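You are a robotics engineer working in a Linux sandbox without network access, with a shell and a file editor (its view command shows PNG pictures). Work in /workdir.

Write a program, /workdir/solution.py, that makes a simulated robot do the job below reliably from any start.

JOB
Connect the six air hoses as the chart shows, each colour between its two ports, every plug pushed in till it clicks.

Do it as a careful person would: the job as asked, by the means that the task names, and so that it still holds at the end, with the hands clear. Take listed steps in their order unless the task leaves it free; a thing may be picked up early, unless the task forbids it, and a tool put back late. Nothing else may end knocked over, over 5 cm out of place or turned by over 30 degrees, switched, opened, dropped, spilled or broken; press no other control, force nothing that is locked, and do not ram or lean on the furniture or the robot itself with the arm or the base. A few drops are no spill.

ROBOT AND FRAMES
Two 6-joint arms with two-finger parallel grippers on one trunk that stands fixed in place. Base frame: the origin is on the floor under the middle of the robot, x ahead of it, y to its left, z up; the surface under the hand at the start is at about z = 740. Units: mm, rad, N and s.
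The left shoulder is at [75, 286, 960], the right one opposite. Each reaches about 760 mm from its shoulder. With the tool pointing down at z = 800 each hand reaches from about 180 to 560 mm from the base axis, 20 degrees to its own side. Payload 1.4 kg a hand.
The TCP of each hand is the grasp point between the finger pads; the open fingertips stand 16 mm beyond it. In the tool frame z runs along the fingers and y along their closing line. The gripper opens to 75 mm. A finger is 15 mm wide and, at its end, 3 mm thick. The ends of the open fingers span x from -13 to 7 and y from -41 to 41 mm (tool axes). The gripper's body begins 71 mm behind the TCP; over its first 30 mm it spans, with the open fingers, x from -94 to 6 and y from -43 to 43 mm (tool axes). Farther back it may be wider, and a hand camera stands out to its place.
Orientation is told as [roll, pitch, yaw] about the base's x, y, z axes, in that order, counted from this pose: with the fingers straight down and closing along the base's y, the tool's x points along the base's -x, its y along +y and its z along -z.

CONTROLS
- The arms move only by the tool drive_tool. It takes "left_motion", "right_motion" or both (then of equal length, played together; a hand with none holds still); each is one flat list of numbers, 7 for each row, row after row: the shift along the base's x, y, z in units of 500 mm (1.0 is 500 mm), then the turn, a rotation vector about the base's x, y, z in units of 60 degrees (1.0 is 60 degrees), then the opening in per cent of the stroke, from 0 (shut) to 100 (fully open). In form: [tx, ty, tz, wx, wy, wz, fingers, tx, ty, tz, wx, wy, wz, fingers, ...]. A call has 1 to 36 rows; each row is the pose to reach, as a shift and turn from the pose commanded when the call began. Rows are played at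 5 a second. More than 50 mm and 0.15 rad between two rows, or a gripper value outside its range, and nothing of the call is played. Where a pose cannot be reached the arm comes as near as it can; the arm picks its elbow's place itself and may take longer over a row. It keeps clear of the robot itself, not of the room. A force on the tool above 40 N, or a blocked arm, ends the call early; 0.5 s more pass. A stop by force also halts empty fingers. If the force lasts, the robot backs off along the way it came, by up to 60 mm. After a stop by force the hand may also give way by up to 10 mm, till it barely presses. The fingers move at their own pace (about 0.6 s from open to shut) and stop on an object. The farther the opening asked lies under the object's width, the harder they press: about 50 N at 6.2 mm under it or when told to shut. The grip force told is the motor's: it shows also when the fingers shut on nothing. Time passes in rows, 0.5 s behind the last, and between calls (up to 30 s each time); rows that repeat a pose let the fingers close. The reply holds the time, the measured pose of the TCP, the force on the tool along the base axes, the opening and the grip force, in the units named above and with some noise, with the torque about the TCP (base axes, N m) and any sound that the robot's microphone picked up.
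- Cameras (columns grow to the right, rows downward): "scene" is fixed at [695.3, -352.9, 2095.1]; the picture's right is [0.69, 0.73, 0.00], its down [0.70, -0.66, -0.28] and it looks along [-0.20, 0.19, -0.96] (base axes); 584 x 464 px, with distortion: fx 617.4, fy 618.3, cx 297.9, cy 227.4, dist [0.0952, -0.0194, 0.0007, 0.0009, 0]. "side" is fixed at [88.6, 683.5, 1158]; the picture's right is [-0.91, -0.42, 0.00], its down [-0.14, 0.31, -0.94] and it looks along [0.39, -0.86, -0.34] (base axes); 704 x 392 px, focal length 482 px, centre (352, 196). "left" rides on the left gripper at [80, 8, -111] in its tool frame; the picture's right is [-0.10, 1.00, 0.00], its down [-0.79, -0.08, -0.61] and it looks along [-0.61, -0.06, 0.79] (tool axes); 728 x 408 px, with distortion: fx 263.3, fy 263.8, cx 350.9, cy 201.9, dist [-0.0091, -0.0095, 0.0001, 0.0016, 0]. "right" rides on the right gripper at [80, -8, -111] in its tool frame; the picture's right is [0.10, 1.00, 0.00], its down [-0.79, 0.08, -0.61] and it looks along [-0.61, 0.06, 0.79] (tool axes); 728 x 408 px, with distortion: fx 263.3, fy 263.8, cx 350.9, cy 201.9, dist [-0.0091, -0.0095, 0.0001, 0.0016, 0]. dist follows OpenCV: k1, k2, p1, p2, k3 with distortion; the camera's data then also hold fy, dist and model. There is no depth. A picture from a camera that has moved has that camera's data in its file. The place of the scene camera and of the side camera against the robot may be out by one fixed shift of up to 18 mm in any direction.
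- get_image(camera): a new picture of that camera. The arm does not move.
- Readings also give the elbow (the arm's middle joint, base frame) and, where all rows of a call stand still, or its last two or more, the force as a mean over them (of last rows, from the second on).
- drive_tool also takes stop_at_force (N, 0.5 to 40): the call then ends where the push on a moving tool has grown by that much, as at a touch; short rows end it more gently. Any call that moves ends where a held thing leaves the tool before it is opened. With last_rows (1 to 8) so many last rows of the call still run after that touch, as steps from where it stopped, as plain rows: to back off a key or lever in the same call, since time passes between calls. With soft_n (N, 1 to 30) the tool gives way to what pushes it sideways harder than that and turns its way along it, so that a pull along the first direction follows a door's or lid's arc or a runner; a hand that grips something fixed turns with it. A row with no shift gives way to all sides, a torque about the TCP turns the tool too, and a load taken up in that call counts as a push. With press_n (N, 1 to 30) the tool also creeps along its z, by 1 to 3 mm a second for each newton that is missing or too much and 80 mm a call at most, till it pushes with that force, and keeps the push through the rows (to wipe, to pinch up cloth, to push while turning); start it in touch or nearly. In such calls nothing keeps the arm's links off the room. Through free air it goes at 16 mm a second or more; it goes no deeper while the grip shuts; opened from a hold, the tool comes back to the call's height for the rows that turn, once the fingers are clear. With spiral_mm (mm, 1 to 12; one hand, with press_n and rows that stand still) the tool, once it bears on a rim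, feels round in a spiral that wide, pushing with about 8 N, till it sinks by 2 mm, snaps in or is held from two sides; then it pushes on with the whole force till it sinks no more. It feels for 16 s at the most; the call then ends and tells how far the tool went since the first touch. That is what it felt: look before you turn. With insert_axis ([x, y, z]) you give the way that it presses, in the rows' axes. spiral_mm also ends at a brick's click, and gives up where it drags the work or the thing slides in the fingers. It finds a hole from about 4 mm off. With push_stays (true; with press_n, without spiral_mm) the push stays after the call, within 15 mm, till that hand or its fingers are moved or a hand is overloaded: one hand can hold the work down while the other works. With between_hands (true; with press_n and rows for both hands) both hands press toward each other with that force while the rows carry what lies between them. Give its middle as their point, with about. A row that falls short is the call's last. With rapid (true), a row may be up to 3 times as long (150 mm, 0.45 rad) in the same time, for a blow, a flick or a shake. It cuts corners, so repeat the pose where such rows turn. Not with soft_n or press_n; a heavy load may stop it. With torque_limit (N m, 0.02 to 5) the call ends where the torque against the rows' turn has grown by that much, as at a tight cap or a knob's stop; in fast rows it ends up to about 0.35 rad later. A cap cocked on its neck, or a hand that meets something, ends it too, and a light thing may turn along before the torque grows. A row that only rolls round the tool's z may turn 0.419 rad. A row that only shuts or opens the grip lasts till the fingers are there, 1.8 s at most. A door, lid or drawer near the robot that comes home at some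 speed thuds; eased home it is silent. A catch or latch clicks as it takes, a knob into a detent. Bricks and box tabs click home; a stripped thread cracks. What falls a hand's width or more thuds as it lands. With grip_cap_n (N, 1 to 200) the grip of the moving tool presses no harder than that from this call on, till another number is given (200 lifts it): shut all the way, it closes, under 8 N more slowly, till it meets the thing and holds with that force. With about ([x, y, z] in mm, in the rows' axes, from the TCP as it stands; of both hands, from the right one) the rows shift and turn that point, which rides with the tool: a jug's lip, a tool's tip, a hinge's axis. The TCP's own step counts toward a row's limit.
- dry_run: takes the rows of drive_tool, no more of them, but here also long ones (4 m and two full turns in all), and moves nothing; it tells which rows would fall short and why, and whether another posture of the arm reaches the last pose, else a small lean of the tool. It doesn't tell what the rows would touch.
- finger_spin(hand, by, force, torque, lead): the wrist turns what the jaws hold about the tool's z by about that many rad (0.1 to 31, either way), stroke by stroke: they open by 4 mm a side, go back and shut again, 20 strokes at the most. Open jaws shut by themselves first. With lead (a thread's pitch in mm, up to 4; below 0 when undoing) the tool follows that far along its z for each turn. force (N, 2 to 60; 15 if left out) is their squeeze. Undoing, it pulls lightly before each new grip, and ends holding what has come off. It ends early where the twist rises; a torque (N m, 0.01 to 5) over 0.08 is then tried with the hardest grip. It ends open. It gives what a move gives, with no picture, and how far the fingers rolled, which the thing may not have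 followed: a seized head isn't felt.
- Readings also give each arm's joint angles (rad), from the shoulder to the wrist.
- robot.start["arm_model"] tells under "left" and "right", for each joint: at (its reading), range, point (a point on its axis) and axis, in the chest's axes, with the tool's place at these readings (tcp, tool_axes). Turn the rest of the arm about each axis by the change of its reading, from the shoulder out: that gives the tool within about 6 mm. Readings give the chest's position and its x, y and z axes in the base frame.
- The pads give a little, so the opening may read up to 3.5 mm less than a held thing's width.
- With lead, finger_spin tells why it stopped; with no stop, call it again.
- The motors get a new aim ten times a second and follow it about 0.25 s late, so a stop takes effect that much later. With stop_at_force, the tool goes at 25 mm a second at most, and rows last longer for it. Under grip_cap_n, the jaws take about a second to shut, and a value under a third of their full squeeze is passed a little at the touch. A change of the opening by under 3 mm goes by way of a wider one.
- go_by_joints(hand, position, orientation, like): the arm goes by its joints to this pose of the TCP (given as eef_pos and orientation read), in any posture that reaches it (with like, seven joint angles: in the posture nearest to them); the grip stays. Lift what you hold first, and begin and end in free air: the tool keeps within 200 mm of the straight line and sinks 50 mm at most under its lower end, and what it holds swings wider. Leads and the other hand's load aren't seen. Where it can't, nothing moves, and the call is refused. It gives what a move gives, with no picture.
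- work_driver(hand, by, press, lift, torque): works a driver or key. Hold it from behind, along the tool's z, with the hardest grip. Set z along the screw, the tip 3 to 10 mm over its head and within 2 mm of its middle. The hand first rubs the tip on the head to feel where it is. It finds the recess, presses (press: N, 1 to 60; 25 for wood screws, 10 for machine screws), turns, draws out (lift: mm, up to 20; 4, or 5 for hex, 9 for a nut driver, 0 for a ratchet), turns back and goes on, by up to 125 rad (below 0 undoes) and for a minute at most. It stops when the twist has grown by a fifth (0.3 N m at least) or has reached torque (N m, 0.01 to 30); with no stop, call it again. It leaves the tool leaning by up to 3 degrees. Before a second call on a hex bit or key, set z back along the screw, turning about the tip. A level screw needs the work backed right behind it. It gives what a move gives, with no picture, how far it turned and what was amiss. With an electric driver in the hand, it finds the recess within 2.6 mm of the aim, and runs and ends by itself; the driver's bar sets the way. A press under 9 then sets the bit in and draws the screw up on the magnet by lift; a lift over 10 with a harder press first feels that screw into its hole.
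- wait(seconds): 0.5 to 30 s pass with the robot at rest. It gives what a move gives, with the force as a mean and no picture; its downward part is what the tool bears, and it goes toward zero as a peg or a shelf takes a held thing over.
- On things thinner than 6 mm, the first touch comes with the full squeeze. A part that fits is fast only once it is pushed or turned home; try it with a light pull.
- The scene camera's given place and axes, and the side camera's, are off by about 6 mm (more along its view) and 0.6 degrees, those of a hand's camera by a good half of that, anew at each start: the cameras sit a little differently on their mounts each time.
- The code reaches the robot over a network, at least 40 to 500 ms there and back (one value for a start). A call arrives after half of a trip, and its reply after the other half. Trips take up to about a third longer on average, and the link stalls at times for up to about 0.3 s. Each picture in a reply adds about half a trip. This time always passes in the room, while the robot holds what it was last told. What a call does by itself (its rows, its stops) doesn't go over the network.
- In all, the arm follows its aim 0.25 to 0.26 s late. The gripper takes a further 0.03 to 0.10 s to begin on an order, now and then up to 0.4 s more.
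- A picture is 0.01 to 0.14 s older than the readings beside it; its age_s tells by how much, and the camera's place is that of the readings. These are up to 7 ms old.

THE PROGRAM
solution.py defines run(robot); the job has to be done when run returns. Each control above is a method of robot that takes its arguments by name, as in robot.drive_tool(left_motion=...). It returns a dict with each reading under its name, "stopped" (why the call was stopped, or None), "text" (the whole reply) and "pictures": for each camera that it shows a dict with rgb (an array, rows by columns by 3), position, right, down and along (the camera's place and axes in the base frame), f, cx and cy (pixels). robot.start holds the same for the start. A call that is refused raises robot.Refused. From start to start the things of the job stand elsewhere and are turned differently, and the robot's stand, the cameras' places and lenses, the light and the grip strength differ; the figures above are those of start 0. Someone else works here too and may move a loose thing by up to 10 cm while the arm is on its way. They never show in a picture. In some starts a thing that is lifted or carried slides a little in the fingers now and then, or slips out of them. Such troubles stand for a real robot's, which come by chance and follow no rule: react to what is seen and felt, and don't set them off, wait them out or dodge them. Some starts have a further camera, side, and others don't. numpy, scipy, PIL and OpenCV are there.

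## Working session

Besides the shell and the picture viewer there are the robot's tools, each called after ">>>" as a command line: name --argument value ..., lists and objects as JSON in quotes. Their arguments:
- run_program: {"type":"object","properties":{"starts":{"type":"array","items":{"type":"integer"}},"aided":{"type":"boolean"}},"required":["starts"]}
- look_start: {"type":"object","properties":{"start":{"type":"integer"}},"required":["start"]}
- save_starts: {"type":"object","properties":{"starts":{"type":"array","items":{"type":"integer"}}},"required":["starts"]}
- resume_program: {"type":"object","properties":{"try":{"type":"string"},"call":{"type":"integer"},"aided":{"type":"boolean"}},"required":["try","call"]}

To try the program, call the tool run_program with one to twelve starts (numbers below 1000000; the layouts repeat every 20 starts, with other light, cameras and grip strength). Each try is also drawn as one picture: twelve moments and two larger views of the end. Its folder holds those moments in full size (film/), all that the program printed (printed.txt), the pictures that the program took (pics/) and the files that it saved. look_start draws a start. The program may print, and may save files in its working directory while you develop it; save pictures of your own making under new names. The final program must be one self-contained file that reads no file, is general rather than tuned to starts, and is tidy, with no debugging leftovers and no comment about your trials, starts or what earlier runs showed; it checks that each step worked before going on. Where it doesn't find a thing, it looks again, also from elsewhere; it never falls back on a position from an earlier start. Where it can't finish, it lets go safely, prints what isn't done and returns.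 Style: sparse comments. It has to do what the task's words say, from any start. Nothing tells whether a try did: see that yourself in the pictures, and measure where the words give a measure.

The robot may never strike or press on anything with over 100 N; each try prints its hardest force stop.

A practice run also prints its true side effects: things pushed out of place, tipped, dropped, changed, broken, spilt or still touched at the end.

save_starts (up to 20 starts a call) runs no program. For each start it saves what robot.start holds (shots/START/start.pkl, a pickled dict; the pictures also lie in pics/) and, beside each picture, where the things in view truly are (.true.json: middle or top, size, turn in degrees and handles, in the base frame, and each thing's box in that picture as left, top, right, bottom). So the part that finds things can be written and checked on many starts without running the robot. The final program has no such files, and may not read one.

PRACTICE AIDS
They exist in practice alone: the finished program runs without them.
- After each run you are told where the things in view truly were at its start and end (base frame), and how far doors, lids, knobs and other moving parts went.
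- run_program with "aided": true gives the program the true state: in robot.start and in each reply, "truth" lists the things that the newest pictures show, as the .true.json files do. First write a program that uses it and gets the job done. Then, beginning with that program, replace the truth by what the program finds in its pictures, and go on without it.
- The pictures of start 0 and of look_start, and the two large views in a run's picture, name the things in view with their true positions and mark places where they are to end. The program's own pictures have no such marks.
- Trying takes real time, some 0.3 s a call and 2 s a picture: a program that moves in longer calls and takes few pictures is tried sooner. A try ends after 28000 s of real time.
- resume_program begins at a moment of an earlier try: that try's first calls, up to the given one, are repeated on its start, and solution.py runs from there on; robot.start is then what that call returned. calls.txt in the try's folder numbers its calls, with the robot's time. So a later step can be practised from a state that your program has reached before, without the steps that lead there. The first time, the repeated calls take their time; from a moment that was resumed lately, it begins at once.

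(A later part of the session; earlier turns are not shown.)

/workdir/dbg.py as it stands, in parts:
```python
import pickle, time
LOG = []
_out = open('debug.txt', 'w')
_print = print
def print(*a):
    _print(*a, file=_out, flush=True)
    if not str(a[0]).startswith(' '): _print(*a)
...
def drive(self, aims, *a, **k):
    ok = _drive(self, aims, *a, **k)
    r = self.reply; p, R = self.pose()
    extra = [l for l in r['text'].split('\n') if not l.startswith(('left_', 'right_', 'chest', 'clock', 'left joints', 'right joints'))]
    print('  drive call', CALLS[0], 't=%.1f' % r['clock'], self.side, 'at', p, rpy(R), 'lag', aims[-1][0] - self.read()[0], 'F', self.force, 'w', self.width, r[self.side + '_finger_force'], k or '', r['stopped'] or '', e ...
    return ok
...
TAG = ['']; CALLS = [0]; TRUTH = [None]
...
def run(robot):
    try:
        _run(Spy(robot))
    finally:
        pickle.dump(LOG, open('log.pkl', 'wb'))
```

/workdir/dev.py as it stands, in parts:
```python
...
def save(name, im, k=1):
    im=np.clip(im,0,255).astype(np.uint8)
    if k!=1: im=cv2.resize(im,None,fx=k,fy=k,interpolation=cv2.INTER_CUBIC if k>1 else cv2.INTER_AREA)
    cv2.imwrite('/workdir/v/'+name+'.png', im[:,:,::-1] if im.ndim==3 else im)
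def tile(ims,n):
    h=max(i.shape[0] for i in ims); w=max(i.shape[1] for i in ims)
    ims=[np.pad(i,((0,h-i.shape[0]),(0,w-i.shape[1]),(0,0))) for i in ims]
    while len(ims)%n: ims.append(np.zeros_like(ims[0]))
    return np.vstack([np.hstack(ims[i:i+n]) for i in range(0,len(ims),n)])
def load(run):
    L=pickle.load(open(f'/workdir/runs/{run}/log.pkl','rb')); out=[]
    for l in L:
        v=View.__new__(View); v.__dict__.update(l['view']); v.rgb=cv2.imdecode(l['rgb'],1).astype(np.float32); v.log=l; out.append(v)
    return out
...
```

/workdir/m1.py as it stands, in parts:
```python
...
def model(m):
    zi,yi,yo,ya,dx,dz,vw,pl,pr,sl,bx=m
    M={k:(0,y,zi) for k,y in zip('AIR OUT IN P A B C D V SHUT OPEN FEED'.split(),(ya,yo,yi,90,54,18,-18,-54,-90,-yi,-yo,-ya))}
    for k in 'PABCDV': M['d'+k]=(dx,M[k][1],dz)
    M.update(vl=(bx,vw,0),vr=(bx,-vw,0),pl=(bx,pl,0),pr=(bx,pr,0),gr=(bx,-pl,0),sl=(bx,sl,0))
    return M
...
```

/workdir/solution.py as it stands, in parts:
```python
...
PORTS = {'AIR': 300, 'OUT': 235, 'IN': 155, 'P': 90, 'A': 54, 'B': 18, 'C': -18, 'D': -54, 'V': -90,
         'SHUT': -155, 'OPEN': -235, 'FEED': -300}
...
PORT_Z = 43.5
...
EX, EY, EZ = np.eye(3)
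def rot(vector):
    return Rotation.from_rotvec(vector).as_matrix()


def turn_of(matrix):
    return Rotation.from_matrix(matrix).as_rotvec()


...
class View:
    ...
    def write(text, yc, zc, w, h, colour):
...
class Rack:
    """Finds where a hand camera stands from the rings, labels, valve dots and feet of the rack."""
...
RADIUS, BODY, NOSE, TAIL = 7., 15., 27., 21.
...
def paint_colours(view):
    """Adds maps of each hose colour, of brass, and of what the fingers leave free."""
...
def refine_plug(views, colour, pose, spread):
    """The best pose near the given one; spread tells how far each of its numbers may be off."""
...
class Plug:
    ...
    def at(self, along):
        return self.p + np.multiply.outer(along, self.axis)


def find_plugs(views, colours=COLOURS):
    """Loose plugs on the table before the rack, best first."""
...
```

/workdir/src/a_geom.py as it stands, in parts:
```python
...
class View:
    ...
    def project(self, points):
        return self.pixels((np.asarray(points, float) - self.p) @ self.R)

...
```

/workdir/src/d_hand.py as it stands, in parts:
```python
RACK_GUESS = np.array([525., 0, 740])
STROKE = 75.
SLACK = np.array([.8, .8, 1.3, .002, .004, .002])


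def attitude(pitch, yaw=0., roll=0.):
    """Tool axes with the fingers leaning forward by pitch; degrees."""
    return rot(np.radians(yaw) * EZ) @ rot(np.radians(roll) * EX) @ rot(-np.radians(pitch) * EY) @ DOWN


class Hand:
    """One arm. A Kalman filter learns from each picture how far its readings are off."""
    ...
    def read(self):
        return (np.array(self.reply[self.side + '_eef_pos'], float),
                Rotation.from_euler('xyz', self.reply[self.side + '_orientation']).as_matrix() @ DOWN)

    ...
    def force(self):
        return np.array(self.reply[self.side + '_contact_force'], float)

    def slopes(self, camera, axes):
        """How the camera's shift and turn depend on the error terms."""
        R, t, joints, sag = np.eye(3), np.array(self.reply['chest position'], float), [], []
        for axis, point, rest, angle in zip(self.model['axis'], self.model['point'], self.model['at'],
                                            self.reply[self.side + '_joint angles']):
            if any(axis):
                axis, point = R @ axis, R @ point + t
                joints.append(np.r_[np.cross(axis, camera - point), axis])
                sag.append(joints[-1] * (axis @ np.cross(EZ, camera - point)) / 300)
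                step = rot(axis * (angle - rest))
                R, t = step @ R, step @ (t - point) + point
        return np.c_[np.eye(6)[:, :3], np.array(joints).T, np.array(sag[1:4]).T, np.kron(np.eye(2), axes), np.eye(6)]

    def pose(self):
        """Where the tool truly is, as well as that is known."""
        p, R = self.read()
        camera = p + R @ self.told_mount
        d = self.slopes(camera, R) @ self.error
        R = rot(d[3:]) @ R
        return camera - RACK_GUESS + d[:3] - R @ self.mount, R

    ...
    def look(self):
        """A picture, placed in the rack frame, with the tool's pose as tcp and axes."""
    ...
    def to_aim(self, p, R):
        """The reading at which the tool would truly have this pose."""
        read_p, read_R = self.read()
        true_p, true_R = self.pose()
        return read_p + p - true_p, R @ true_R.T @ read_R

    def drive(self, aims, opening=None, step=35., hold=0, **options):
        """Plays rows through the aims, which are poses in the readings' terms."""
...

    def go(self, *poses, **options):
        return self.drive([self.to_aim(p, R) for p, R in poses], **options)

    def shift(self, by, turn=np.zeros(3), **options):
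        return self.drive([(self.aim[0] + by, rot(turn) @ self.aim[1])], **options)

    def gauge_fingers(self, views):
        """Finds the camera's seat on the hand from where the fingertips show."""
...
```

```bash
cd /workdir && python - <<'E'
import re
s=open('src/d_hand.py').read()
old=s[s.index("    def slopes(self, camera, axes):"):s.index("    def pose(self):")]
new='''    def jacobian(self, point):
        """Shift of a point (base frame) and turn of the tool, for a turn of each joint."""
        R, t, columns = np.eye(3), np.array(self.reply['chest position'], float), []
        for axis, pivot, rest, angle in zip(self.model['axis'], self.model['point'], self.model['at'],
                                            self.reply[self.side + '_joint angles']):
            if any(axis):
                axis, pivot = R @ axis, R @ pivot + t
                columns.append(np.r_[np.cross(axis, point - pivot), axis])
                step = rot(axis * (angle - rest))
                R, t = step @ R, step @ (t - pivot) + pivot
        return np.array(columns).T

    def slopes(self, camera, axes):
        """How the camera's shift and turn depend on the error terms."""
        J = self.jacobian(camera)
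        return np.c_[np.eye(6)[:, :3], J, (J * -J[2] / 300)[:, 1:4], np.kron(np.eye(2), axes), np.eye(6)]

    def loaded(self, aim, force, at):
        """The aim that keeps the soft arm at the given one while a point of the tool pushes with force."""
        p, R = self.read()
        J = self.jacobian(p)
        give = J @ (J.T @ np.r_[force, np.cross(R @ at, force)] / STIFFNESS)
        return aim[0] + give[:3], rot(give[3:]) @ aim[1]

'''
s=s.replace(old,new)
s=s.replace("STROKE = 75.\n","STROKE = 75.\nSTIFFNESS = np.array([240, 240, 240, 26, 15, 15]) * 1e3\n")
s=s.replace('''    def go(self, *poses, **options):
        return self.drive([self.to_aim(p, R) for p, R in poses], **options)
''','''    def go(self, *poses, **options):
        return self.drive([self.to_aim(p, R) for p, R in poses], **options)

    def lag(self):
        p, R = self.read()
        return np.r_[self.aim[0] - p, turn_of(self.aim[1] @ R.T)]
''')
open('src/d_hand.py','w').write(s)
d=open('dbg.py').read()
d=d.replace("    r = self.reply; p, R = self.pose()\n","    r = self.reply; p, R = self.pose()\n    DR.append(dict(call=CALLS[0], side=self.side, tag=TAG[0], aim=self.aim, read=self.read(), pose=(p, R), lag=self.lag(), J=self.jacobian(self.read()[0]), F=self.force, T=r[self.side + '_torque'], q=r[self.side + '_joint angles'], text=r['text'], w=self.width))\n")
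d=d.replace("LOG = []\n","LOG = []; DR = []\n").replace("pickle.dump(LOG, open('log.pkl', 'wb'))","pickle.dump(LOG, open('log.pkl', 'wb')); pickle.dump(DR, open('drives.pkl', 'wb'))")
d=d.replace("'lag', aims[-1][0] - self.read()[0],","'lag', self.lag()[:3], self.lag()[3:] * 57.3,")
d=d.replace("if not l.startswith(('left_', 'right_', 'chest', 'clock', 'left joints', 'right joints'))]","if not l.startswith(('left_', 'right_', 'chest', 'clock', 'left joints', 'right joints', 'stop'))]")
d=d.replace("r['stopped'] or ''","(r['stopped'] or '')[:90]")
open('dbg.py','w').write(d)
E
cat > exp3.py <<'E'


PITCH = 24.
def run(robot):
    rack = Rack()
    hands = [Hand(robot, s, rack) for s in ('left', 'right')]
    for h in hands:
        h.drive([(np.array([330, 350. * h.sign, 1000]), attitude(0))], opening=0)
    h, o = hands
    o.drive([(np.array([380, -120., 900]), attitude(18))]); o.look()
    o.go((np.array([-150, -300., 200]), attitude(15, 40)))
    h.drive([(np.array([380, 120., 900]), attitude(18))]); h.look()
    h.go((np.array([-110, 400., 130]), attitude(15, -10)), opening=75); a = h.look()
    h.shift(np.zeros(3), opening=35, hold=2); b = h.look()
    print(' fingers', h.gauge_fingers([a, b]), h.mount)
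    def survey():
        vs = []
        for y in (260., 60.):
            h.go((np.array([-210, y, 170]), attitude(0)), opening=0); vs.append(paint_colours(h.look()))
        return find_plugs(vs)
    def pick(plug):
        TAG[0] = 'pick'
        def grasp(plug):
            R = attitude(PITCH, np.degrees(plug.pose[3]))
            return plug.at(-9) - 6.2 * EZ - R @ [6, 0, 15.5], R
        p, R = grasp(plug)
        h.go((p + [0, 0, 90], R), (p + [0, 0, 28], R), opening=28)
        v = paint_colours(h.look())
        plug = Plug(plug.colour, *refine_plug([v], plug.colour, plug.pose, np.array([2, 2, 1, .1, .03])))
        print(' plug', plug.pose, plug.score)
        p, R = grasp(plug)
        h.go((p + [0, 0, 12], R))
        h.go((p - [0, 0, 1], R), step=8); h.look()
        h.shift(np.zeros(3), opening=0, hold=2)
        v = h.look()
        return v.axes.T @ (plug.at(NOSE) - v.tcp) * [1, 0, 1]
    def insert(port, nose, off):
        TAG[0] = 'insert'
        R = attitude(PITCH)
        goal = np.array([0, PORTS[port], PORT_Z]) + off - R @ nose
        p0, R0 = h.pose()
        h.go((p0 + [-5, 0, 50], R0), (goal + [-25, 0, 10], R), (goal + [-12, 0, 0], R)); h.look()
        for _ in range(2):
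            h.go((goal + [-5, 0, 0], R)); v = h.look()
        print(' nose at', v.tcp + v.axes @ nose)
        o.go((np.array([-110, PORTS[port] - 190., 120]), attitude(25, 70))); o.look()
        TAG[0] = 'push'
        p, Q = h.pose()
        base = h.aim[0] + goal - p, h.aim[1]
        for F in (2, 5, 8, 11, 14, 17, 20, 23, 26, 29):
            depth = min(12, 2 + F)
            h.drive([h.loaded((base[0] + depth * EX, base[1]), F * EX, nose)], step=4)
            p, Q = h.pose(); print(' F', F, 'nose at', p + Q @ nose)
            if 'click' in h.reply['text'] or h.reply['stopped']: break
        v = h.look(); print(' nose at', v.tcp + v.axes @ nose); o.look()
        TAG[0] = 'pull'
        for F in (0, -4, -8, 0):
            h.drive([h.loaded((base[0] + 12 * EX, base[1]), F * EX, nose)], step=8)
            p, Q = h.pose(); print(' F', F, 'nose at', p + Q @ nose)
        h.shift(np.zeros(3), opening=24, hold=1); h.look(); o.look()
        h.shift(np.array([-15, 0, 50])); rack.filled.add(port); h.look(); o.look()
        o.go((np.array([-150, -300., 200]), attitude(15, 40)))
    for colour, ports, offs in (('black', ('B', 'IN'), ([0, 0, 0], [0, 1.5, 0])), ('blue', ('A', 'OUT'), ([0, 0, 1.5], [0, 0, -1.5]))):
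        for port, off in zip(ports, offs):
            TAG[0] = 'survey'
            P = [p for p in survey() if p.colour == colour and p.p[1] > -20 and p.score > .5]
            print(' plugs', [(p.pose, p.score) for p in P])
            if not P: continue
            nose = pick(min(P, key=lambda p: abs(p.p[1] - PORTS[port]) - 300 * p.score))
            print(' nose', nose)
            if h.width > 10: insert(port, nose, np.array(off))
            else: h.shift(np.array([-15, 0, 80]), opening=28)
    survey()
E
cat src/*.py exp3.py dbg.py > solution.py
```

```text
(no output)
```

>>> run_program --starts '[4]' --aided true

```text
start 4: the program ran to its end; ended at 212 s after 183 calls; force stops 0; side effects: none; picture: runs/005_start4/film.png
truly, at the start (base frame, mm): red air hose middle [334.0, 248.0, 744.0]; red hose plug middle [444.0, 226.0, 747.0], turned -83.0 degrees; red hose plug middle [436.0, 295.0, 747.0], turned -83.0 degrees; blue air hose middle [337.0, 127.0, 744.0]; blue hose plug middle [444.0, 96.0, 747.0], turned -88.0 degrees; blue hose plug middle [442.0, 166.0, 747.0], turned -88.0 degrees; black air hose middle [306.0, -6.0, 744.0]; black hose plug middle [415.0, -32.0, 747.0], turned -86.0 degrees; black hose plug middle [410.0, 37.0, 747.0], turned -86.0 degrees; blue air hose middle [342.0, -115.0, 744.0]; blue hose plug middle [451.0, -87.0, 747.0], turned -94.0 degrees; blue hose plug middle [447.0, -156.0, 747.0], turned -94.0 degrees; black air hose middle [297.0, -203.0, 744.0]; black hose plug middle [409.0, -196.0, 747.0], turned -105.0 degrees; black hose plug middle [391.0, -264.0, 747.0], turned -105.0 degrees; yellow air hose middle [333.0, -332.0, 744.0]
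truly, at the end (base frame, mm): red air hose middle [334.0, 248.0, 744.0]; red hose plug middle [444.0, 226.0, 747.0], turned -83.0 degrees; red hose plug middle [436.0, 295.0, 747.0], turned -83.0 degrees; blue air hose middle [375.0, 39.0, 768.0]; blue hose plug middle [466.0, 76.0, 747.0], turned -65.0 degrees; blue hose plug middle [484.0, 4.0, 785.0], turned -91.0 degrees; black air hose middle [373.0, -7.0, 756.0]; black hose plug middle [483.0, -32.0, 785.0], turned -90.0 degrees; black hose plug middle [471.0, 57.0, 747.0], turned -73.0 degrees; blue air hose middle [342.0, -115.0, 744.0]; blue hose plug middle [451.0, -87.0, 747.0], turned -94.0 degrees; blue hose plug middle [447.0, -156.0, 747.0], turned -94.0 degrees; black air hose middle [297.0, -203.0, 744.0]; black hose plug middle [409.0, -196.0, 747.0], turned -105.0 degrees; black hose plug middle [391.0, -264.0, 747.0], turned -105.0 degrees; yellow air hose middle [333.0, -332.0, 744.0]
```

```bash
cd /workdir; sed -n '18,75p' runs/005_start4/debug.txt | cut -c1-230
```

```text
  drive call 16 t=24.8 left at [-96.4  19.2  42.8] [  0.1 -23.8   0.6] lag [ 0.5 -0.5  0.1] [ 0.1 -0.2 -0.1] F [0.2 0.  1. ] w 28.0 0.1 {'opening': 28}  
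  look 6 call 17 left marks 29 tcp [-97.6  18.8  40.6] [ -0.  -24.2   0.5] slack [-0.1  0.  -0.7] [ 0.  -0.2 -0.1] cpu 0.1
 plug [-83.   17.5   6.9   0.1  -0.1] 0.7790386420985064
  drive call 18 t=26.1 left at [-93.9  17.2  27.7] [ -0.1 -23.9   3. ] lag [ 1.  -0.2  2. ] [ 0.1 -0.2  0.5] F [-2.9  2.9  1.1] w 28.0 0.0   
  drive call 19 t=27.2 left at [-92.7  18.3  16.2] [ -0.2 -23.8   3.3] lag [-0.3 -1.3  0.6] [ 0.2 -0.2  0.3] F [-0.9  1.7  1.4] w 28.0 0.0 {'step': 8}  
  look 7 call 20 left marks 22 tcp [-92.1  18.   15.4] [ -0.1 -24.1   3.3] slack [ 0.1  0.1 -1. ] [ 0.  -0.3 -0.1] cpu 0.1
  drive call 21 t=29.1 left at [-92.1  17.8  15.8] [ -0.3 -24.    3.4] lag [-0.5 -0.8  0.6] [ 0.3 -0.2  0.2] F [ 0.4 -0.1 -0.2] w 12.3 57.0 {'opening': 0, 'hold': 2}  
  look 8 call 22 left marks 22 tcp [-91.7  17.7  15.2] [ -0.3 -24.3   3.3] slack [ 0.1  0.1 -1.2] [ 0.  -0.4 -0.1] cpu 0.1
 nose [-28.4  -0.   23.7]
  drive call 23 t=31.2 left at [-46.9  15.6  53.4] [ -0.5 -24.    0.6] lag [-0.7  1.8 -0.8] [ 0.4  0.2 -0.4] F [-2.9  3.3  0.3] w 12.3 56.7   
  look 9 call 24 left marks 27 tcp [-46.5  16.1  54.3] [ -0.4 -23.8   0.7] slack [ 0.1  0.3 -0.1] [ 0.  -0.2 -0. ] cpu 0.1
  drive call 25 t=32.5 left at [-41.2  15.1  53.9] [ -0.4 -24.    0.3] lag [ 0.6  2.9 -0.5] [ 0.3  0.  -0.2] F [-3.7  2.5  0.5] w 12.3 56.9   
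  look 10 call 26 left marks 26 tcp [-41.5  14.3  53.6] [ -0.3 -24.    0.3] slack [-0.1 -0.1  0.2] [ 0.  -0.1 -0.1] cpu 0.1
  drive call 27 t=33.8 left at [-40.2  15.7  54.2] [ -0.2 -24.    0.3] lag [-0.4  2.2 -0.6] [ 0.2 -0.  -0.2] F [ 0.2 -0.6  0.4] w 12.3 57.3   
  look 11 call 28 left marks 25 tcp [-40.   15.9  53.6] [ -0.2 -24.    0.2] slack [-0.1 -0.2  0. ] [ 0.  -0.1 -0.1] cpu 0.1
 nose at [-4.4 15.9 43.6]
  drive call 29 t=35.8 right at [-110.6 -172.9  120. ] [  0.1 -24.8  69.7] lag [ 1.1  0.1 -0.4] [ 0.3 -0.   0.2] F [-1.5 -0.1  0. ] w 0.0 43.5   
  look 12 call 30 right marks 17 tcp [-107.7 -177.5  120. ] [  0.3 -24.4  69.6] slack [ 0.1 -0.1  0.3] [-0.  0. -0.] cpu 0.2
  drive call 31 t=37.8 left at [-32.8  17.7  53.8] [ -0.7 -23.7   0.4] lag [6.5 2.7 1. ] [ 0.6 -1.5  0.4] F [-4.   1.4 -1.9] w 12.3 57.0 {'step': 4}  
 F 2 nose at [ 2.7 17.6 43.6]
  drive call 32 t=39.1 left at [-29.9  18.1  53.8] [ -0.6 -23.5   0.4] lag [15.1  2.8  4.1] [ 0.4 -3.6  1. ] F [-7.1  1.  -1.1] w 12.3 56.8 {'step': 4}  
 F 5 nose at [ 5.7 18.1 43.5]
  drive call 33 t=40.6 left at [-26.3  18.5  54.6] [ -0.7 -23.5   0.4] lag [23.1  2.7  6.3] [ 0.4 -5.6  1.7] F [-2.4 -4.6  0.9] w 12.3 57.2 {'step': 4}  
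 F 8 nose at [ 9.3 18.5 44.2]
  drive call 34 t=41.9 left at [-24.5  19.5  54.1] [ -0.5 -23.4   0.3] lag [31.9  2.2  9.9] [ 0.1 -7.7  2.4] F [-12.3   0.    1.2] w 12.3 57.2 {'step': 4}  
 F 11 nose at [11.  19.5 43.6]
  drive call 35 t=43.1 left at [-23.4  19.7  54.4] [ -0.6 -23.4   0.3] lag [39.3  2.5 12.6] [ 0.2 -9.5  3. ] F [-7.4 -5.9  3.8] w 12.3 57.4 {'step': 4}  
 F 14 nose at [12.1 19.7 44. ]
  drive call 36 t=44.5 left at [-21.1  20.2  55. ] [ -0.6 -23.5   0.5] lag [45.6  2.5 15.2] [  0.1 -11.3   3.6] F [-14.   -0.7  -4.3] w 12.3 56.8 {'step': 4}  
 F 17 nose at [14.4 20.2 44.7]
  drive call 37 t=45.8 left at [-19.3  20.1  54.2] [ -0.6 -23.6   0.8] lag [52.2  3.1 19. ] [  0.  -13.1   3.9] F [-20.1   3.9  -1.2] w 12.3 57.3 {'step': 4}  ['heard: snap']
 F 20 nose at [16.2 20.3 43.9]
  drive call 38 t=47.0 left at [-18.4  20.8  54.6] [ -0.4 -23.8   0.8] lag [60.   3.  21.8] [ -0.1 -14.9   4.5] F [-14.2  -6.4   4. ] w 12.3 57.5 {'step': 4}  
 F 23 nose at [17.2 21.1 44.5]
  drive call 39 t=48.4 left at [-17.5  21.1  54.2] [ -0.3 -23.6   0.7] lag [67.2  3.1 25.4] [ -0.4 -16.9   5.2] F [-26.    2.6   1.8] w 12.3 57.3 {'step': 4}  
 F 26 nose at [18.  21.4 44. ]
  drive call 40 t=49.6 left at [-17.   21.8  54.3] [ -0.1 -23.6   0.7] lag [75.5  3.  28.5] [ -0.6 -18.9   5.7] F [-30.2   2.7   4.3] w 12.3 57.0 {'step': 4}  
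 F 29 nose at [18.5 22.1 44. ]
  look 13 call 41 left marks 11 tcp [-21.5  17.6  52.2] [  0.  -22.8   0.5] slack [-2.7 -3.   1. ] [ 0.   0.6 -0.1] cpu 0.1
 nose at [13.9 18.  41.4]
  look 14 call 42 right marks 16 tcp [-108.6 -177.4  119.8] [  0.4 -24.4  69.6] slack [-0.1 -0.1  0.5] [-0.  0.  0.] cpu 0.1
  drive call 43 t=53.5 left at [-29.8  12.8  52.2] [ -0.7 -22.7  -0.1] lag [ 0.8  3.5 -1.1] [ 0.7 -0.3  0.3] F [ 2.7 -2.9  0.8] w 12.3 56.8 {'step': 8}  
 F 0 nose at [ 5.6 12.5 41.3]
  drive call 44 t=54.6 left at [-32.2  10.8  51.4] [ -0.6 -22.3  -0.4] lag [-8.3  5.  -4.4] [ 0.7  1.9 -0.4] F [-1.5  2.2  0.2] w 12.3 57.1 {'step': 8}  
 F -4 nose at [ 3.1 10.3 40.3]
  drive call 45 t=55.7 left at [-33.8  10.3  50.4] [ -0.8 -22.4  -0.5] lag [-18.3   4.9  -7.4] [ 1.   4.5 -1.1] F [ 5.4 -2.2  6.4] w 12.3 57.1 {'step': 8}  
 F -8 nose at [ 1.5  9.7 39.4]
  drive call 46 t=57.2 left at [-29.3  13.3  52.2] [ -0.5 -22.9   0. ] lag [ 0.3  3.  -1.2] [ 0.5 -0.1  0.1] F [ 2.7 -3.1  2.1] w 12.3 57.0 {'step': 8}  
 F 0 nose at [ 6.1 13.1 41.5]
  drive call 47 t=59.0 left at [-29.6  13.   51.9] [ -0.6 -23.    0. ] lag [ 0.6  3.3 -0.9] [ 0.6 -0.1  0.1] F [ 0.7 -0.6 -1.1] w 24.4 0.0 {'opening': 24, 'hold': 1}  
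  look 15 call 48 left marks 20 tcp [-24.4  16.5  53.2] [ -0.6 -23.6   0.2] slack [ 0.3 -0.3  1.5] [0.1 0.1 0. ] cpu 0.1
  look 16 call 49 right marks 16 tcp [-108.3 -177.4  119.4] [  0.5 -24.4  69.5] slack [ 0.  -0.   0.2] [-0.  0. -0.] cpu 0.1
  drive call 50 t=60.8 left at [-39.1  17.7 100.8] [ -0.2 -23.5  -0.3] lag [0.6 2.1 2.5] [ 0.2 -0.1  0.5] F [ 2.2 -1.3 -0.7] w 24.4 0.0   
  look 17 call 51 left marks 33 tcp [-37.5  19.7  99.3] [ -0.1 -23.5  -0.2] slack [1.4 1.  0.7] [0.  0.2 0.2] cpu 0.1
  look 18 call 52 right marks 17 tcp [-108.3 -177.3  119.2] [  0.4 -24.4  69.5] slack [ 0.1 -0.1  0.3] [-0.  0. -0.] cpu 0.1
  drive call 53 t=63.4 right at [-150.  -300.   202.6] [ -0.2 -15.1  40.6] lag [-0.4  0.6 -1.1] [-0.1  0.1 -0.4] F [-2.5  0.7 -2.8] w 0.0 43.4   
  drive call 54 t=65.9 left at [-209.6  258.   179.9] [-0.3 -0.3  0.6] lag [ 0.3  0.2 -1.6] [-0.3  0.3 -0.2] F [ 2.5 -1.6 -0.1] w 0.0 39.5 {'opening': 0}  
  look 19 call 55 left marks 32 tcp [-209.9  257.1  179.2] [-0.2 -0.5  0.7] slack [ 0.4 -0.1 -0.4] [0.1 0.  0.1] cpu 0.1
```

View /workdir/runs/005_start4/film.png

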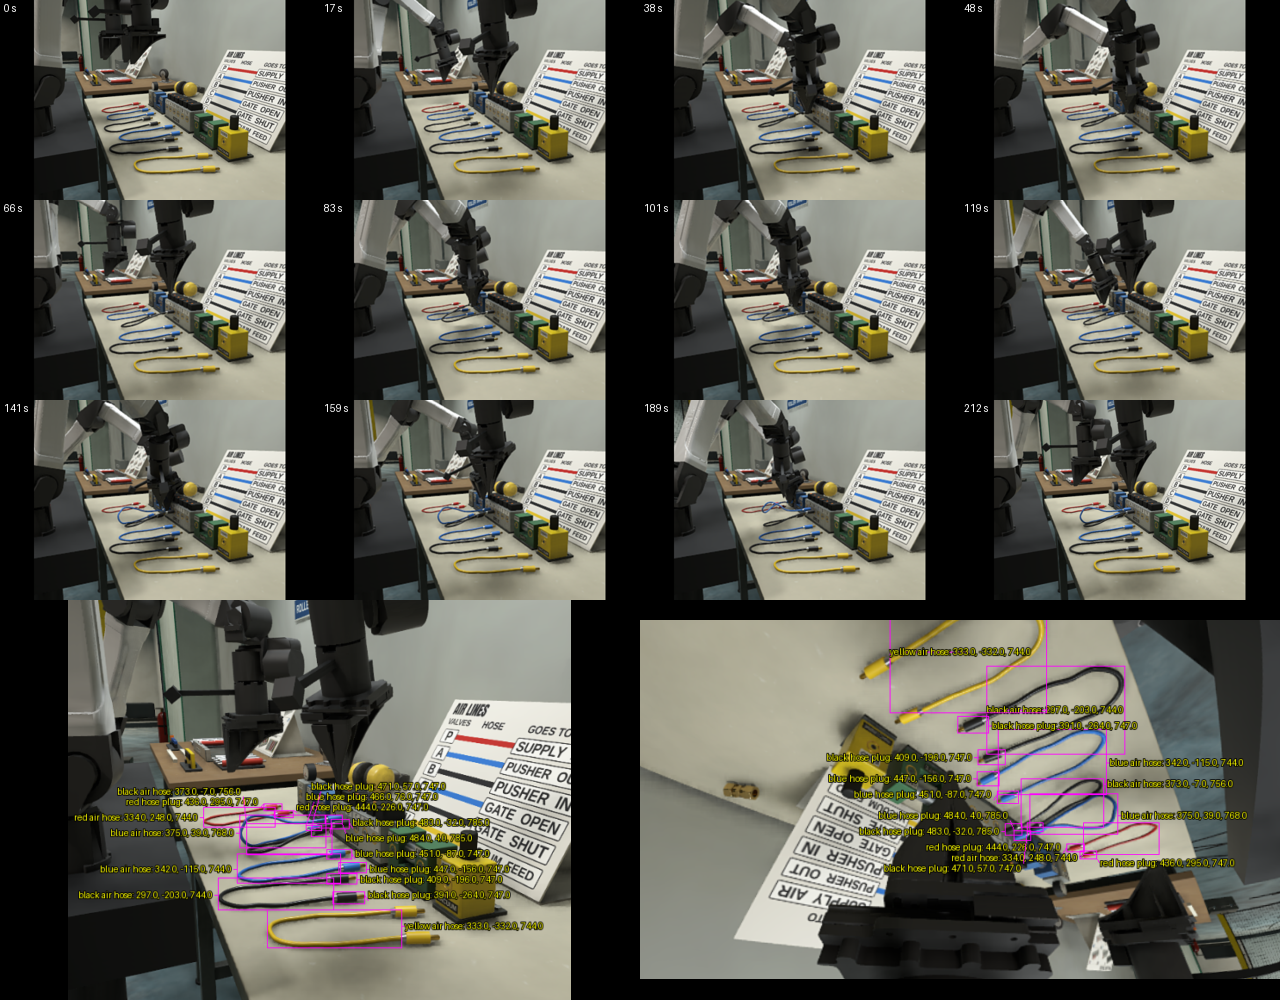

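```bash
cd /workdir && sed -n '76,400p' runs/005_start4/debug.txt | grep -v "right\|^  drive.*step': [48]}  $" | cut -c1-200 | awk 'NR<=110'
```

```text
  drive call 56 t=68.2 left at [-210.5   62.3  169. ] [ 0.3 -0.4 -0.4] lag [ 1.7 -0.1 -1.3] [0.3 0.2 0.4] F [-2.6  3.1  0.5] w 0.0 39.6 {'opening': 0}  
  look 20 call 57 left marks 23 tcp [-210.5   61.2  169.2] [ 0.  -0.5 -0.7] slack [ 0.2 -0.2 -0.1] [-0.1  0.  -0. ] cpu 0.1
 plugs [(array([-51.3, 120.7,   6.3,   0.3,  -0. ]), np.float64(0.681647681262758))]
  drive call 58 t=71.3 left at [-60.7 117.   42.8] [  0.2 -23.6  19. ] lag [-3.4 -1.1 -1. ] [ 0.1 -0.5 -0.1] F [-0.3 -0.2  0.8] w 28.0 0.0 {'opening': 28}  
  look 21 call 59 left marks 20 tcp [-60.1 117.   42.9] [  0.  -24.1  19. ] slack [-0.1 -0.  -0. ] [-0.1 -0.3 -0. ] cpu 0.1
 plug [-50.9 120.    6.7   0.4  -0. ] 0.6922843890885512
  drive call 60 t=72.6 left at [-58.9 117.3  29.3] [  0.2 -23.8  20.8] lag [-1.3 -1.   0.2] [-0.  -0.3  0.1] F [-3.5  1.8  0. ] w 28.0 0.1   
  look 22 call 62 left marks 14 tcp [-57.7 116.4  18. ] [ -0.3 -24.   21. ] slack [ 0.4  0.3 -0.4] [-0.  -0.3 -0. ] cpu 0.1
  drive call 63 t=75.6 left at [-58.1 117.   17.6] [ -0.4 -24.   21.1] lag [-1.2  0.1 -1.4] [0.4 0.1 0.2] F [ 2.2 -1.2  2.5] w 12.6 56.8 {'opening': 0, 'hold': 2}  
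  look 23 call 64 left marks 15 tcp [-57.7 116.3  16.9] [ -0.5 -24.2  21.1] slack [ 0.2 -0.  -0.6] [-0.  -0.4 -0. ] cpu 0.1
 nose [-27.2   0.   24.2]
  drive call 65 t=78.1 left at [-47.  158.4  55.7] [  0.1 -23.4   0.3] lag [ 0.3 -1.7 -0.8] [-0.4 -0.1 -0.3] F [-2.7  2.6 -0.1] w 12.6 57.4   
  look 24 call 66 left marks 25 tcp [-47.6 158.5  55.4] [  0.1 -22.9   0.2] slack [0.  0.1 0. ] [ 0.   0.  -0.1] cpu 0.1
  drive call 67 t=79.3 left at [-41.1 156.5  54.2] [ -0.1 -23.9   0.2] lag [ 1.3 -0.   0. ] [ 0.1 -0.1 -0.1] F [-2.6  1.2  1.4] w 12.6 57.0   
  look 25 call 68 left marks 26 tcp [-40.8 156.4  53.5] [ -0.1 -23.9   0.2] slack [-0.2 -0.1  0.5] [ 0.   0.  -0.1] cpu 0.1
  drive call 69 t=80.6 left at [-41.2 156.2  54.2] [ -0.  -23.8   0.1] lag [1.5 0.3 0.3] [ 0.  -0.2 -0.1] F [-2.1  1.7  0.6] w 12.6 57.5   
  look 26 call 70 left marks 25 tcp [-40.7 156.5  53.4] [ -0.1 -23.9   0.1] slack [-0.3  0.1  0.3] [-0.  -0.  -0.2] cpu 0.1
 nose at [ -6.  156.5  42.4]
 F 2 nose at [  0.9 157.7  43.6]
 F 5 nose at [  1.6 157.8  42.9]
 F 8 nose at [  2.6 158.2  40.9]
 F 11 nose at [  3.7 158.6  41.3]
 F 14 nose at [  3.9 159.1  41.1]
 F 17 nose at [  4.7 159.4  40.8]
 F 20 nose at [  5.2 159.7  40.6]
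 F 23 nose at [  6.  159.8  40.1]
 F 26 nose at [  6.6 160.   37.8]
 F 29 nose at [  6.8 160.   36. ]
  look 28 call 83 left marks 21 tcp [-33.1 157.5  47.9] [  1.3 -19.7  -2. ] slack [-5.  -1.7  1.5] [-0.1  0.8 -0.6] cpu 0.1
 nose at [  0.7 156.9  34.3]
 F 0 nose at [ -5.9 155.4  35.6]
 F -4 nose at [ -6.5 155.5  34.8]
 F -8 nose at [-15.5 155.   31.5]
 F 0 nose at [ -5.8 155.2  35.9]
  drive call 89 t=106.4 left at [-32.  154.1  50.3] [ -0.  -21.9  -0.5] lag [ 4.4 -0.4  3.5] [-0.1 -1.2  0.1] F [ 0.2  0.2 -0.5] w 24.4 0.0 {'opening': 24, 'hold': 1}  
  look 30 call 90 left marks 24 tcp [-25.8 157.2  50.2] [  0.1 -22.5  -0.1] slack [-0.6  0.2  1. ] [-0.1  0.3 -0.2] cpu 0.1
  drive call 92 t=108.2 left at [-35.6 154.8 100.7] [ -0.2 -23.7  -0.2] lag [-0.2  1.5  4. ] [ 0.1 -0.1  0.2] F [ 2.8 -1.5 -1.6] w 24.4 0.0   
  look 32 call 93 left marks 28 tcp [-34.3 157.1  99.4] [ -0.1 -23.7   0.2] slack [0.3 1.5 0.6] [-0.   0.3  0.1] cpu 0.1
  drive call 96 t=113.4 left at [-209.1  261.8  175.9] [ 0.2 -0.1  0.5] lag [-1.8 -1.7  0.7] [-0.3  0.1 -0.2] F [ 1.9 -1.1  0.1] w 0.0 38.3 {'opening': 0}  
  look 34 call 97 left marks 30 tcp [-208.2  259.8  175.4] [ 0.2 -0.5  0.4] slack [ 0.6 -0.3 -0.7] [ 0.  -0.1  0.1] cpu 0.1
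  drive call 98 t=115.7 left at [-207.1   62.2  165.4] [ 0.4 -0.6 -0.1] lag [-1.  -0.6  1.1] [0.2 0.1 0.1] F [-2.6  2.7 -0.1] w 0.0 38.6 {'opening': 0}  
  look 35 call 99 left marks 21 tcp [-207.3   61.6  165.7] [ 0.1 -0.5 -0.2] slack [ 0.6  0.  -0.3] [-0.1 -0.   0. ] cpu 0.1
 plugs [(array([-55.3, 215.9,   6.4,   0. ,  -0.1]), np.float64(0.6641856121307496))]
  drive call 100 t=119.1 left at [-68.1 215.8  50.3] [ -0.7 -23.4   2.7] lag [ 0.6 -2.1 -6.1] [ 0.1 -0.2 -0.3] F [-0.7  0.1  1.3] w 28.0 0.0 {'opening': 28}  
  look 36 call 101 left marks 22 tcp [-69.1 216.1  49.6] [ -0.5 -23.1   2.5] slack [0.1 0.4 0.4] [-0.   0.2 -0. ] cpu 0.1
 plug [-54.8 216.    6.7   0.   -0. ] 0.6802659638226031
  drive call 102 t=120.4 left at [-66.3 218.1  32.2] [ -0.2 -23.8   1. ] lag [ 1.4 -2.  -3. ] [ 0.1 -0.1 -0.6] F [-1.4  0.2  1.8] w 28.0 0.1   
  look 37 call 104 left marks 16 tcp [-66.  217.   17.9] [ -0.2 -24.2   0.9] slack [-0.3 -0.4 -0.4] [ 0.  -0.1 -0.2] cpu 0.1
  drive call 105 t=123.4 left at [-66.5 215.6  17.7] [ -0.  -24.4   0.3] lag [ 1.5 -0.5 -1.6] [ 0.1  0.1 -0.1] F [0.1 0.5 2.2] w 12.3 57.0 {'opening': 0, 'hold': 2}  
  look 38 call 106 left marks 17 tcp [-65.3 217.2  17. ] [ -0.1 -24.6   0.6] slack [ 0.2  0.8 -1. ] [-0.  -0.3  0. ] cpu 0.1
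 nose [-29.5  -0.   25.7]
  drive call 107 t=126.1 left at [-46.6  54.1  54.6] [  0.4 -24.1  -0.1] lag [-1.9  1.2 -1.5] [ 0.1 -0.1 -0.1] F [ 0.1 -0.6  0.1] w 12.3 57.3   
  look 39 call 108 left marks 26 tcp [-47.9  53.1  55.6] [  0.5 -24.   -0.3] slack [-0.8 -0.2  1. ] [ 0.  -0.  -0.1] cpu 0.1
  drive call 109 t=127.3 left at [-40.8  53.3  57.4] [  0.1 -24.    0.1] lag [-1.6  0.6 -1.1] [-0.1  0.  -0.1] F [-1.9  2.2 -0.9] w 12.3 57.3   
  look 40 call 110 left marks 27 tcp [-40.4  53.6  56.9] [  0.1 -24.1   0.1] slack [-0.6  0.   0.9] [ 0.  -0.  -0.1] cpu 0.1
  drive call 111 t=128.6 left at [-41.   53.6  57.2] [  0.2 -24.    0.1] lag [-1.4  0.4 -0.7] [-0.2  0.  -0.2] F [-0.3 -0.3  0.7] w 12.3 57.1   
  look 41 call 112 left marks 27 tcp [-40.4  53.7  56.9] [  0.1 -24.    0.1] slack [-0.5  0.2  1.1] [ 0.  -0.  -0.1] cpu 0.1
 nose at [-3.1 53.9 45.4]
 F 2 nose at [ 1.5 55.1 45.7]
 F 5 nose at [ 2.8 55.6 45.1]
 F 8 nose at [ 8.8 54.4 44.6]
 F 11 nose at [10.9 54.9 45.3]
 F 14 nose at [11.8 55.2 45.1]
 F 17 nose at [12.6 55.5 45.2]
  drive call 121 t=140.7 left at [-20.   55.6  56.7] [ -0.2 -24.5   0.5] lag [50.1 -0.1 20. ] [ -0.4 -12.5   3.8] F [-14.6  -0.6  -0.6] w 12.3 56.7 {'step': 4}  ['heard: snap']
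 F 20 nose at [17.5 55.8 45.5]
 F 23 nose at [18.1 55.9 45.9]
 F 26 nose at [19.  56.6 45.5]
 F 29 nose at [19.9 57.5 45.4]
  look 43 call 125 left marks 6 tcp [-20.1  54.   53.7] [  0.3 -23.8   0.3] slack [-2.6 -2.8  0.2] [ 0.   0.6 -0.1] cpu 0.1
 nose at [17.2 54.4 42. ]
 F 0 nose at [ 8.4 48.1 41.1]
 F -4 nose at [ 6.7 46.9 39.8]
 F -8 nose at [ 4.  46.3 38.9]
 F 0 nose at [ 8.8 48.5 41. ]
  drive call 131 t=154.0 left at [-28.5  48.5  52.6] [ -0.4 -23.4   0. ] lag [-1.6  2.5  0. ] [0.4 0.2 0.2] F [-0.3 -0.8  0. ] w 24.4 0.0 {'opening': 24, 'hold': 1}  
  look 45 call 132 left marks 23 tcp [-24.4  52.2  54.9] [ -0.3 -24.2   0.1] slack [-0.1  0.1  1.4] [ 0.1 -0.1  0.1] cpu 0.1
  drive call 134 t=155.9 left at [-40.5  55.2 104.6] [ -0.1 -23.6  -0.2] lag [-0.1 -1.1  1.3] [ 0.1 -0.4  0.4] F [ 2.1 -0.6 -1.1] w 24.4 0.1   
  look 47 call 135 left marks 33 tcp [-39.8  56.7 103.8] [ -0.1 -23.3  -0.2] slack [0.7 1.4 0.9] [0.1 0.3 0.1] cpu 0.1
  drive call 138 t=160.8 left at [-207.8  260.7  177.8] [-0.2 -0.4  0.7] lag [-2.6 -1.6  0.7] [-0.3  0.5 -0.2] F [ 2.2 -1.5  0.1] w 0.0 40.8 {'opening': 0}  
  look 49 call 139 left marks 31 tcp [-206.9  259.5  176.5] [-0.3 -0.7  0.8] slack [ 0.6 -0.3 -0.8] [ 0.  -0.   0.2] cpu 0.1
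  drive call 140 t=163.1 left at [-209.    62.4  167. ] [ 0.4 -0.3 -0.1] lag [ 0.8 -0.6 -0.2] [ 0.2 -0.2  0.1] F [-2.7  2.4 -1.7] w 0.0 40.4 {'opening': 0}  
  look 50 call 141 left marks 22 tcp [-209.4   61.5  167.8] [ 0.1 -0.2 -0.4] slack [ 0.2 -0.2  0. ] [-0.1  0.  -0. ] cpu 0.1
 plugs [(array([-60.9, 118.6,   7. ,   0.4,  -0. ]), np.float64(0.6824873218933741))]
  drive call 142 t=166.2 left at [-70.1 111.6  42.3] [  0.1 -24.3  24.3] lag [-1.1  1.6  0.3] [ 0.1 -0.1  0.1] F [-0.4  0.5  1.8] w 28.0 0.0 {'opening': 28}  
  look 51 call 143 left marks 16 tcp [-71.3 111.4  42.4] [  0.1 -24.4  24.3] slack [-0.8 -0.2  0.6] [-0. -0. -0.] cpu 0.1
 plug [-60.1 118.8   7.1   0.5  -0. ] 0.6735235555718342
  drive call 144 t=167.5 left at [-69.  114.7  28.2] [  0.1 -23.9  27.4] lag [-0.  -0.5  1.5] [ 0.  -0.2  0.3] F [-2.3  2.   0.6] w 28.0 0.0   
  look 52 call 146 left marks 14 tcp [-67.  114.   15.5] [ -0.  -24.1  27.6] slack [-0.2 -0.3  0.2] [ 0.  -0.1  0.1] cpu 0.1
  drive call 147 t=170.5 left at [-67.6 114.2  16. ] [ -0.  -24.2  27.6] lag [-0.5  0.2  0.5] [-0.   0.   0.2] F [-0.7  0.3  0.2] w 12.6 57.2 {'opening': 0, 'hold': 2}  
  look 53 call 148 left marks 14 tcp [-67.1 114.1  15.3] [ -0.1 -24.2  27.6] slack [-0.3 -0.2 -0.1] [ 0.  -0.2  0.1] cpu 0.1
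 nose [-28.7   0.   22.4]
  drive call 149 t=173.2 left at [-48.5 234.1  54. ] [ -0.8 -23.    0.9] lag [ 0.3 -0.  -1.7] [ 0.2  0.1 -0.5] F [-2.1  0.1 -0.4] w 12.6 57.5   
  look 54 call 150 left marks 17 tcp [-48.6 234.   53.4] [ -0.8 -22.9   0.8] slack [-0.4  0.  -0.2] [ 0.  0. -0.] cpu 0.1
  drive call 151 t=174.4 left at [-41.3 233.5  52.2] [ -0.5 -23.6   0.5] lag [ 1.   1.4 -1.7] [ 0.5 -0.4 -0.3] F [-1.8 -0.6 -0.8] w 12.6 56.8   
  look 55 call 152 left marks 16 tcp [-40.  232.6  52.6] [ -0.6 -23.7   0.3] slack [-0.6 -0.6  0.1] [-0.   0.  -0.1] cpu 0.1
  drive call 153 t=175.7 left at [-40.6 234.2  52.2] [ -0.5 -23.7   0.5] lag [ 0.3  0.8 -1.4] [ 0.4 -0.3 -0.3] F [ 1.1 -2.2  0.7] w 12.6 57.5   
  look 56 call 154 left marks 17 tcp [-40.4 234.   51.5] [ -0.5 -23.5   0.5] slack [-0.3 -0.7  0.5] [-0.1  0.2 -0.1] cpu 0.1
 nose at [ -5.2 234.1  42.4]
 F 2 nose at [  1.4 234.7  39.9]
 F 5 nose at [  2.1 235.3  40.6]
 F 8 nose at [  2.8 235.5  38.6]
 F 11 nose at [  3.5 235.7  37.8]
 F 14 nose at [  4.2 236.2  37.4]
 F 17 nose at [  4.9 236.2  37.1]
 F 20 nose at [  5.2 236.3  36.4]
 F 23 nose at [  5.8 236.7  35.5]
 F 26 nose at [  6.  236.7  33.7]
 F 29 nose at [  7.1 237.3  30.7]
  look 58 call 167 left marks 16 tcp [-33.2 235.9  40.3] [  0.9 -19.5  -0.8] slack [-4.3 -1.7  1.2] [-0.1  0.9 -0.4] cpu 0.1
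```

```bash
cd /workdir && cat > m12.py <<'E'
from dev import *
V=load('005_start4')
def crop(v,pt,w=110,h=70,k=3):
    u=v.project(np.array(pt,float)); im=cv2.getRectSubPix(v.rgb,(2*w,2*h),(float(u[0]),float(u[1])))
    return cv2.resize(im[::-1,::-1],None,fx=k,fy=k,interpolation=cv2.INTER_CUBIC)
ims=[crop(V[i],[-25,18,50],70,50) for i in (12,14,16,18)]+[crop(V[i],[-25,18,50],70,50) for i in (11,13,15,17)]
save('a',tile([i*1.6 for i in ims],4))
E
python m12.py
```

```text
(no output)
```

View /workdir/v/a.png

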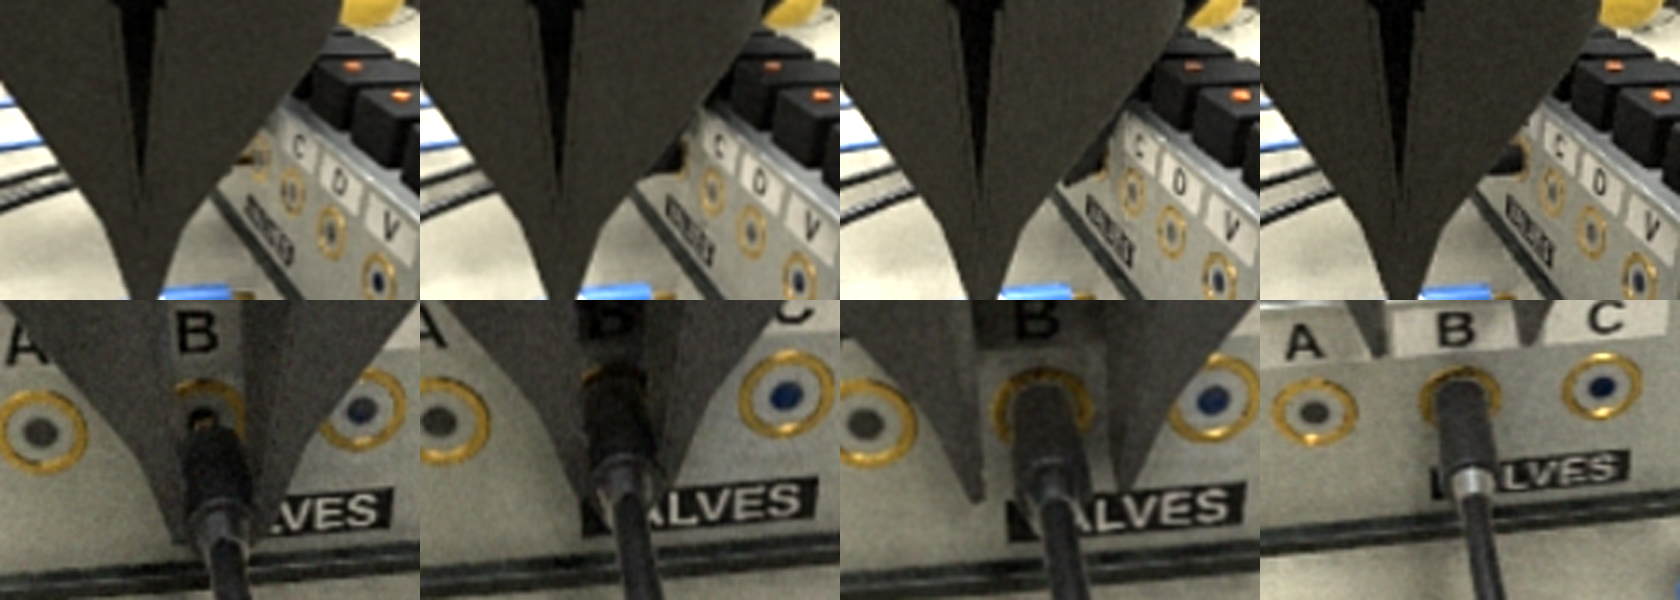

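```bash
cd /workdir && cat > m12.py <<'E'
from dev import *
V=load('005_start4')
for i in (8,11,13,17,23,26,38,41,47,53,56):
    v=V[i]; T=v.log['truth']
    T=T['things'] if isinstance(T,dict) else T
    O=np.array([495,-50,740.])
    P=[t for t in T if 'plug' in t['name']]
    t=min(P,key=lambda t:np.linalg.norm(np.array(t['centre'])-O-v.tcp-[12,0,-10]))
    print(i,v.log['tag'],t['name'],np.array(t['centre'])-O,t['yaw'],t['tilt'],'in tool',v.axes.T@(np.array(t['centre'])-O-v.tcp), {k:x for k,x in t.items() if k not in('name','centre','yaw','tilt')} if i==8 else '')
def crop(v,pt,w=110,h=70,k=6):
    u=v.project(np.array(pt,float)); im=cv2.getRectSubPix(v.rgb,(2*w,2*h),(float(u[0]),float(u[1])))
    return cv2.resize(im[::-1,::-1],None,fx=k,fy=k,interpolation=cv2.INTER_CUBIC)
ims=[crop(V[i],V[i].tcp+V[i].axes@[-12,0,15],30,45) for i in (9,11,24,26,39,41,54,56)]
save('a',tile([i*1.8 for i in ims],4))
E
python m12.py
```

```text
8 pick black hose plug [-80.  20.   7.] -87.0 90 in tool [-7.46  1.71 12.31] {'size': [14.0, 14.0, 46.0], 'foot_top_z': [740.0, 755.0]}
11 insert black hose plug [-28.  17.  45.] -90.0 91 in tool [-7.47  1.14 12.74] 
13 push black hose plug [-12.  18.  45.] -91.0 89 in tool [-5.98  0.28 10.29] 
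17 pull black hose plug [-12.  18.  45.] -90.0 90 in tool [-1.79 -1.55 60.01] 
23 pick black hose plug [-48. 122.   7.] -69.0 90 in tool [-6.11  1.89 13.54] 
26 insert black hose plug [-29. 158.  43.] -90.0 91 in tool [-6.46  1.52 14.28] 
38 pick blue hose plug [-52. 219.   7.] -90.0 90 in tool [-7.94  1.7  14.66] 
41 insert blue hose plug [-27.  55.  47.] -90.0 90 in tool [-8.26  1.2  14.49] 
47 pull blue hose plug [-11.  54.  45.] -90.0 90 in tool [-3.25 -2.47 65.37] 
53 pick blue hose plug [-58. 121.   7.] -61.0 90 in tool [-6.89  1.96 12.17] 
56 insert blue hose plug [-29. 236.  43.] -88.0 91 in tool [-7.1  2.  12.3] 
```

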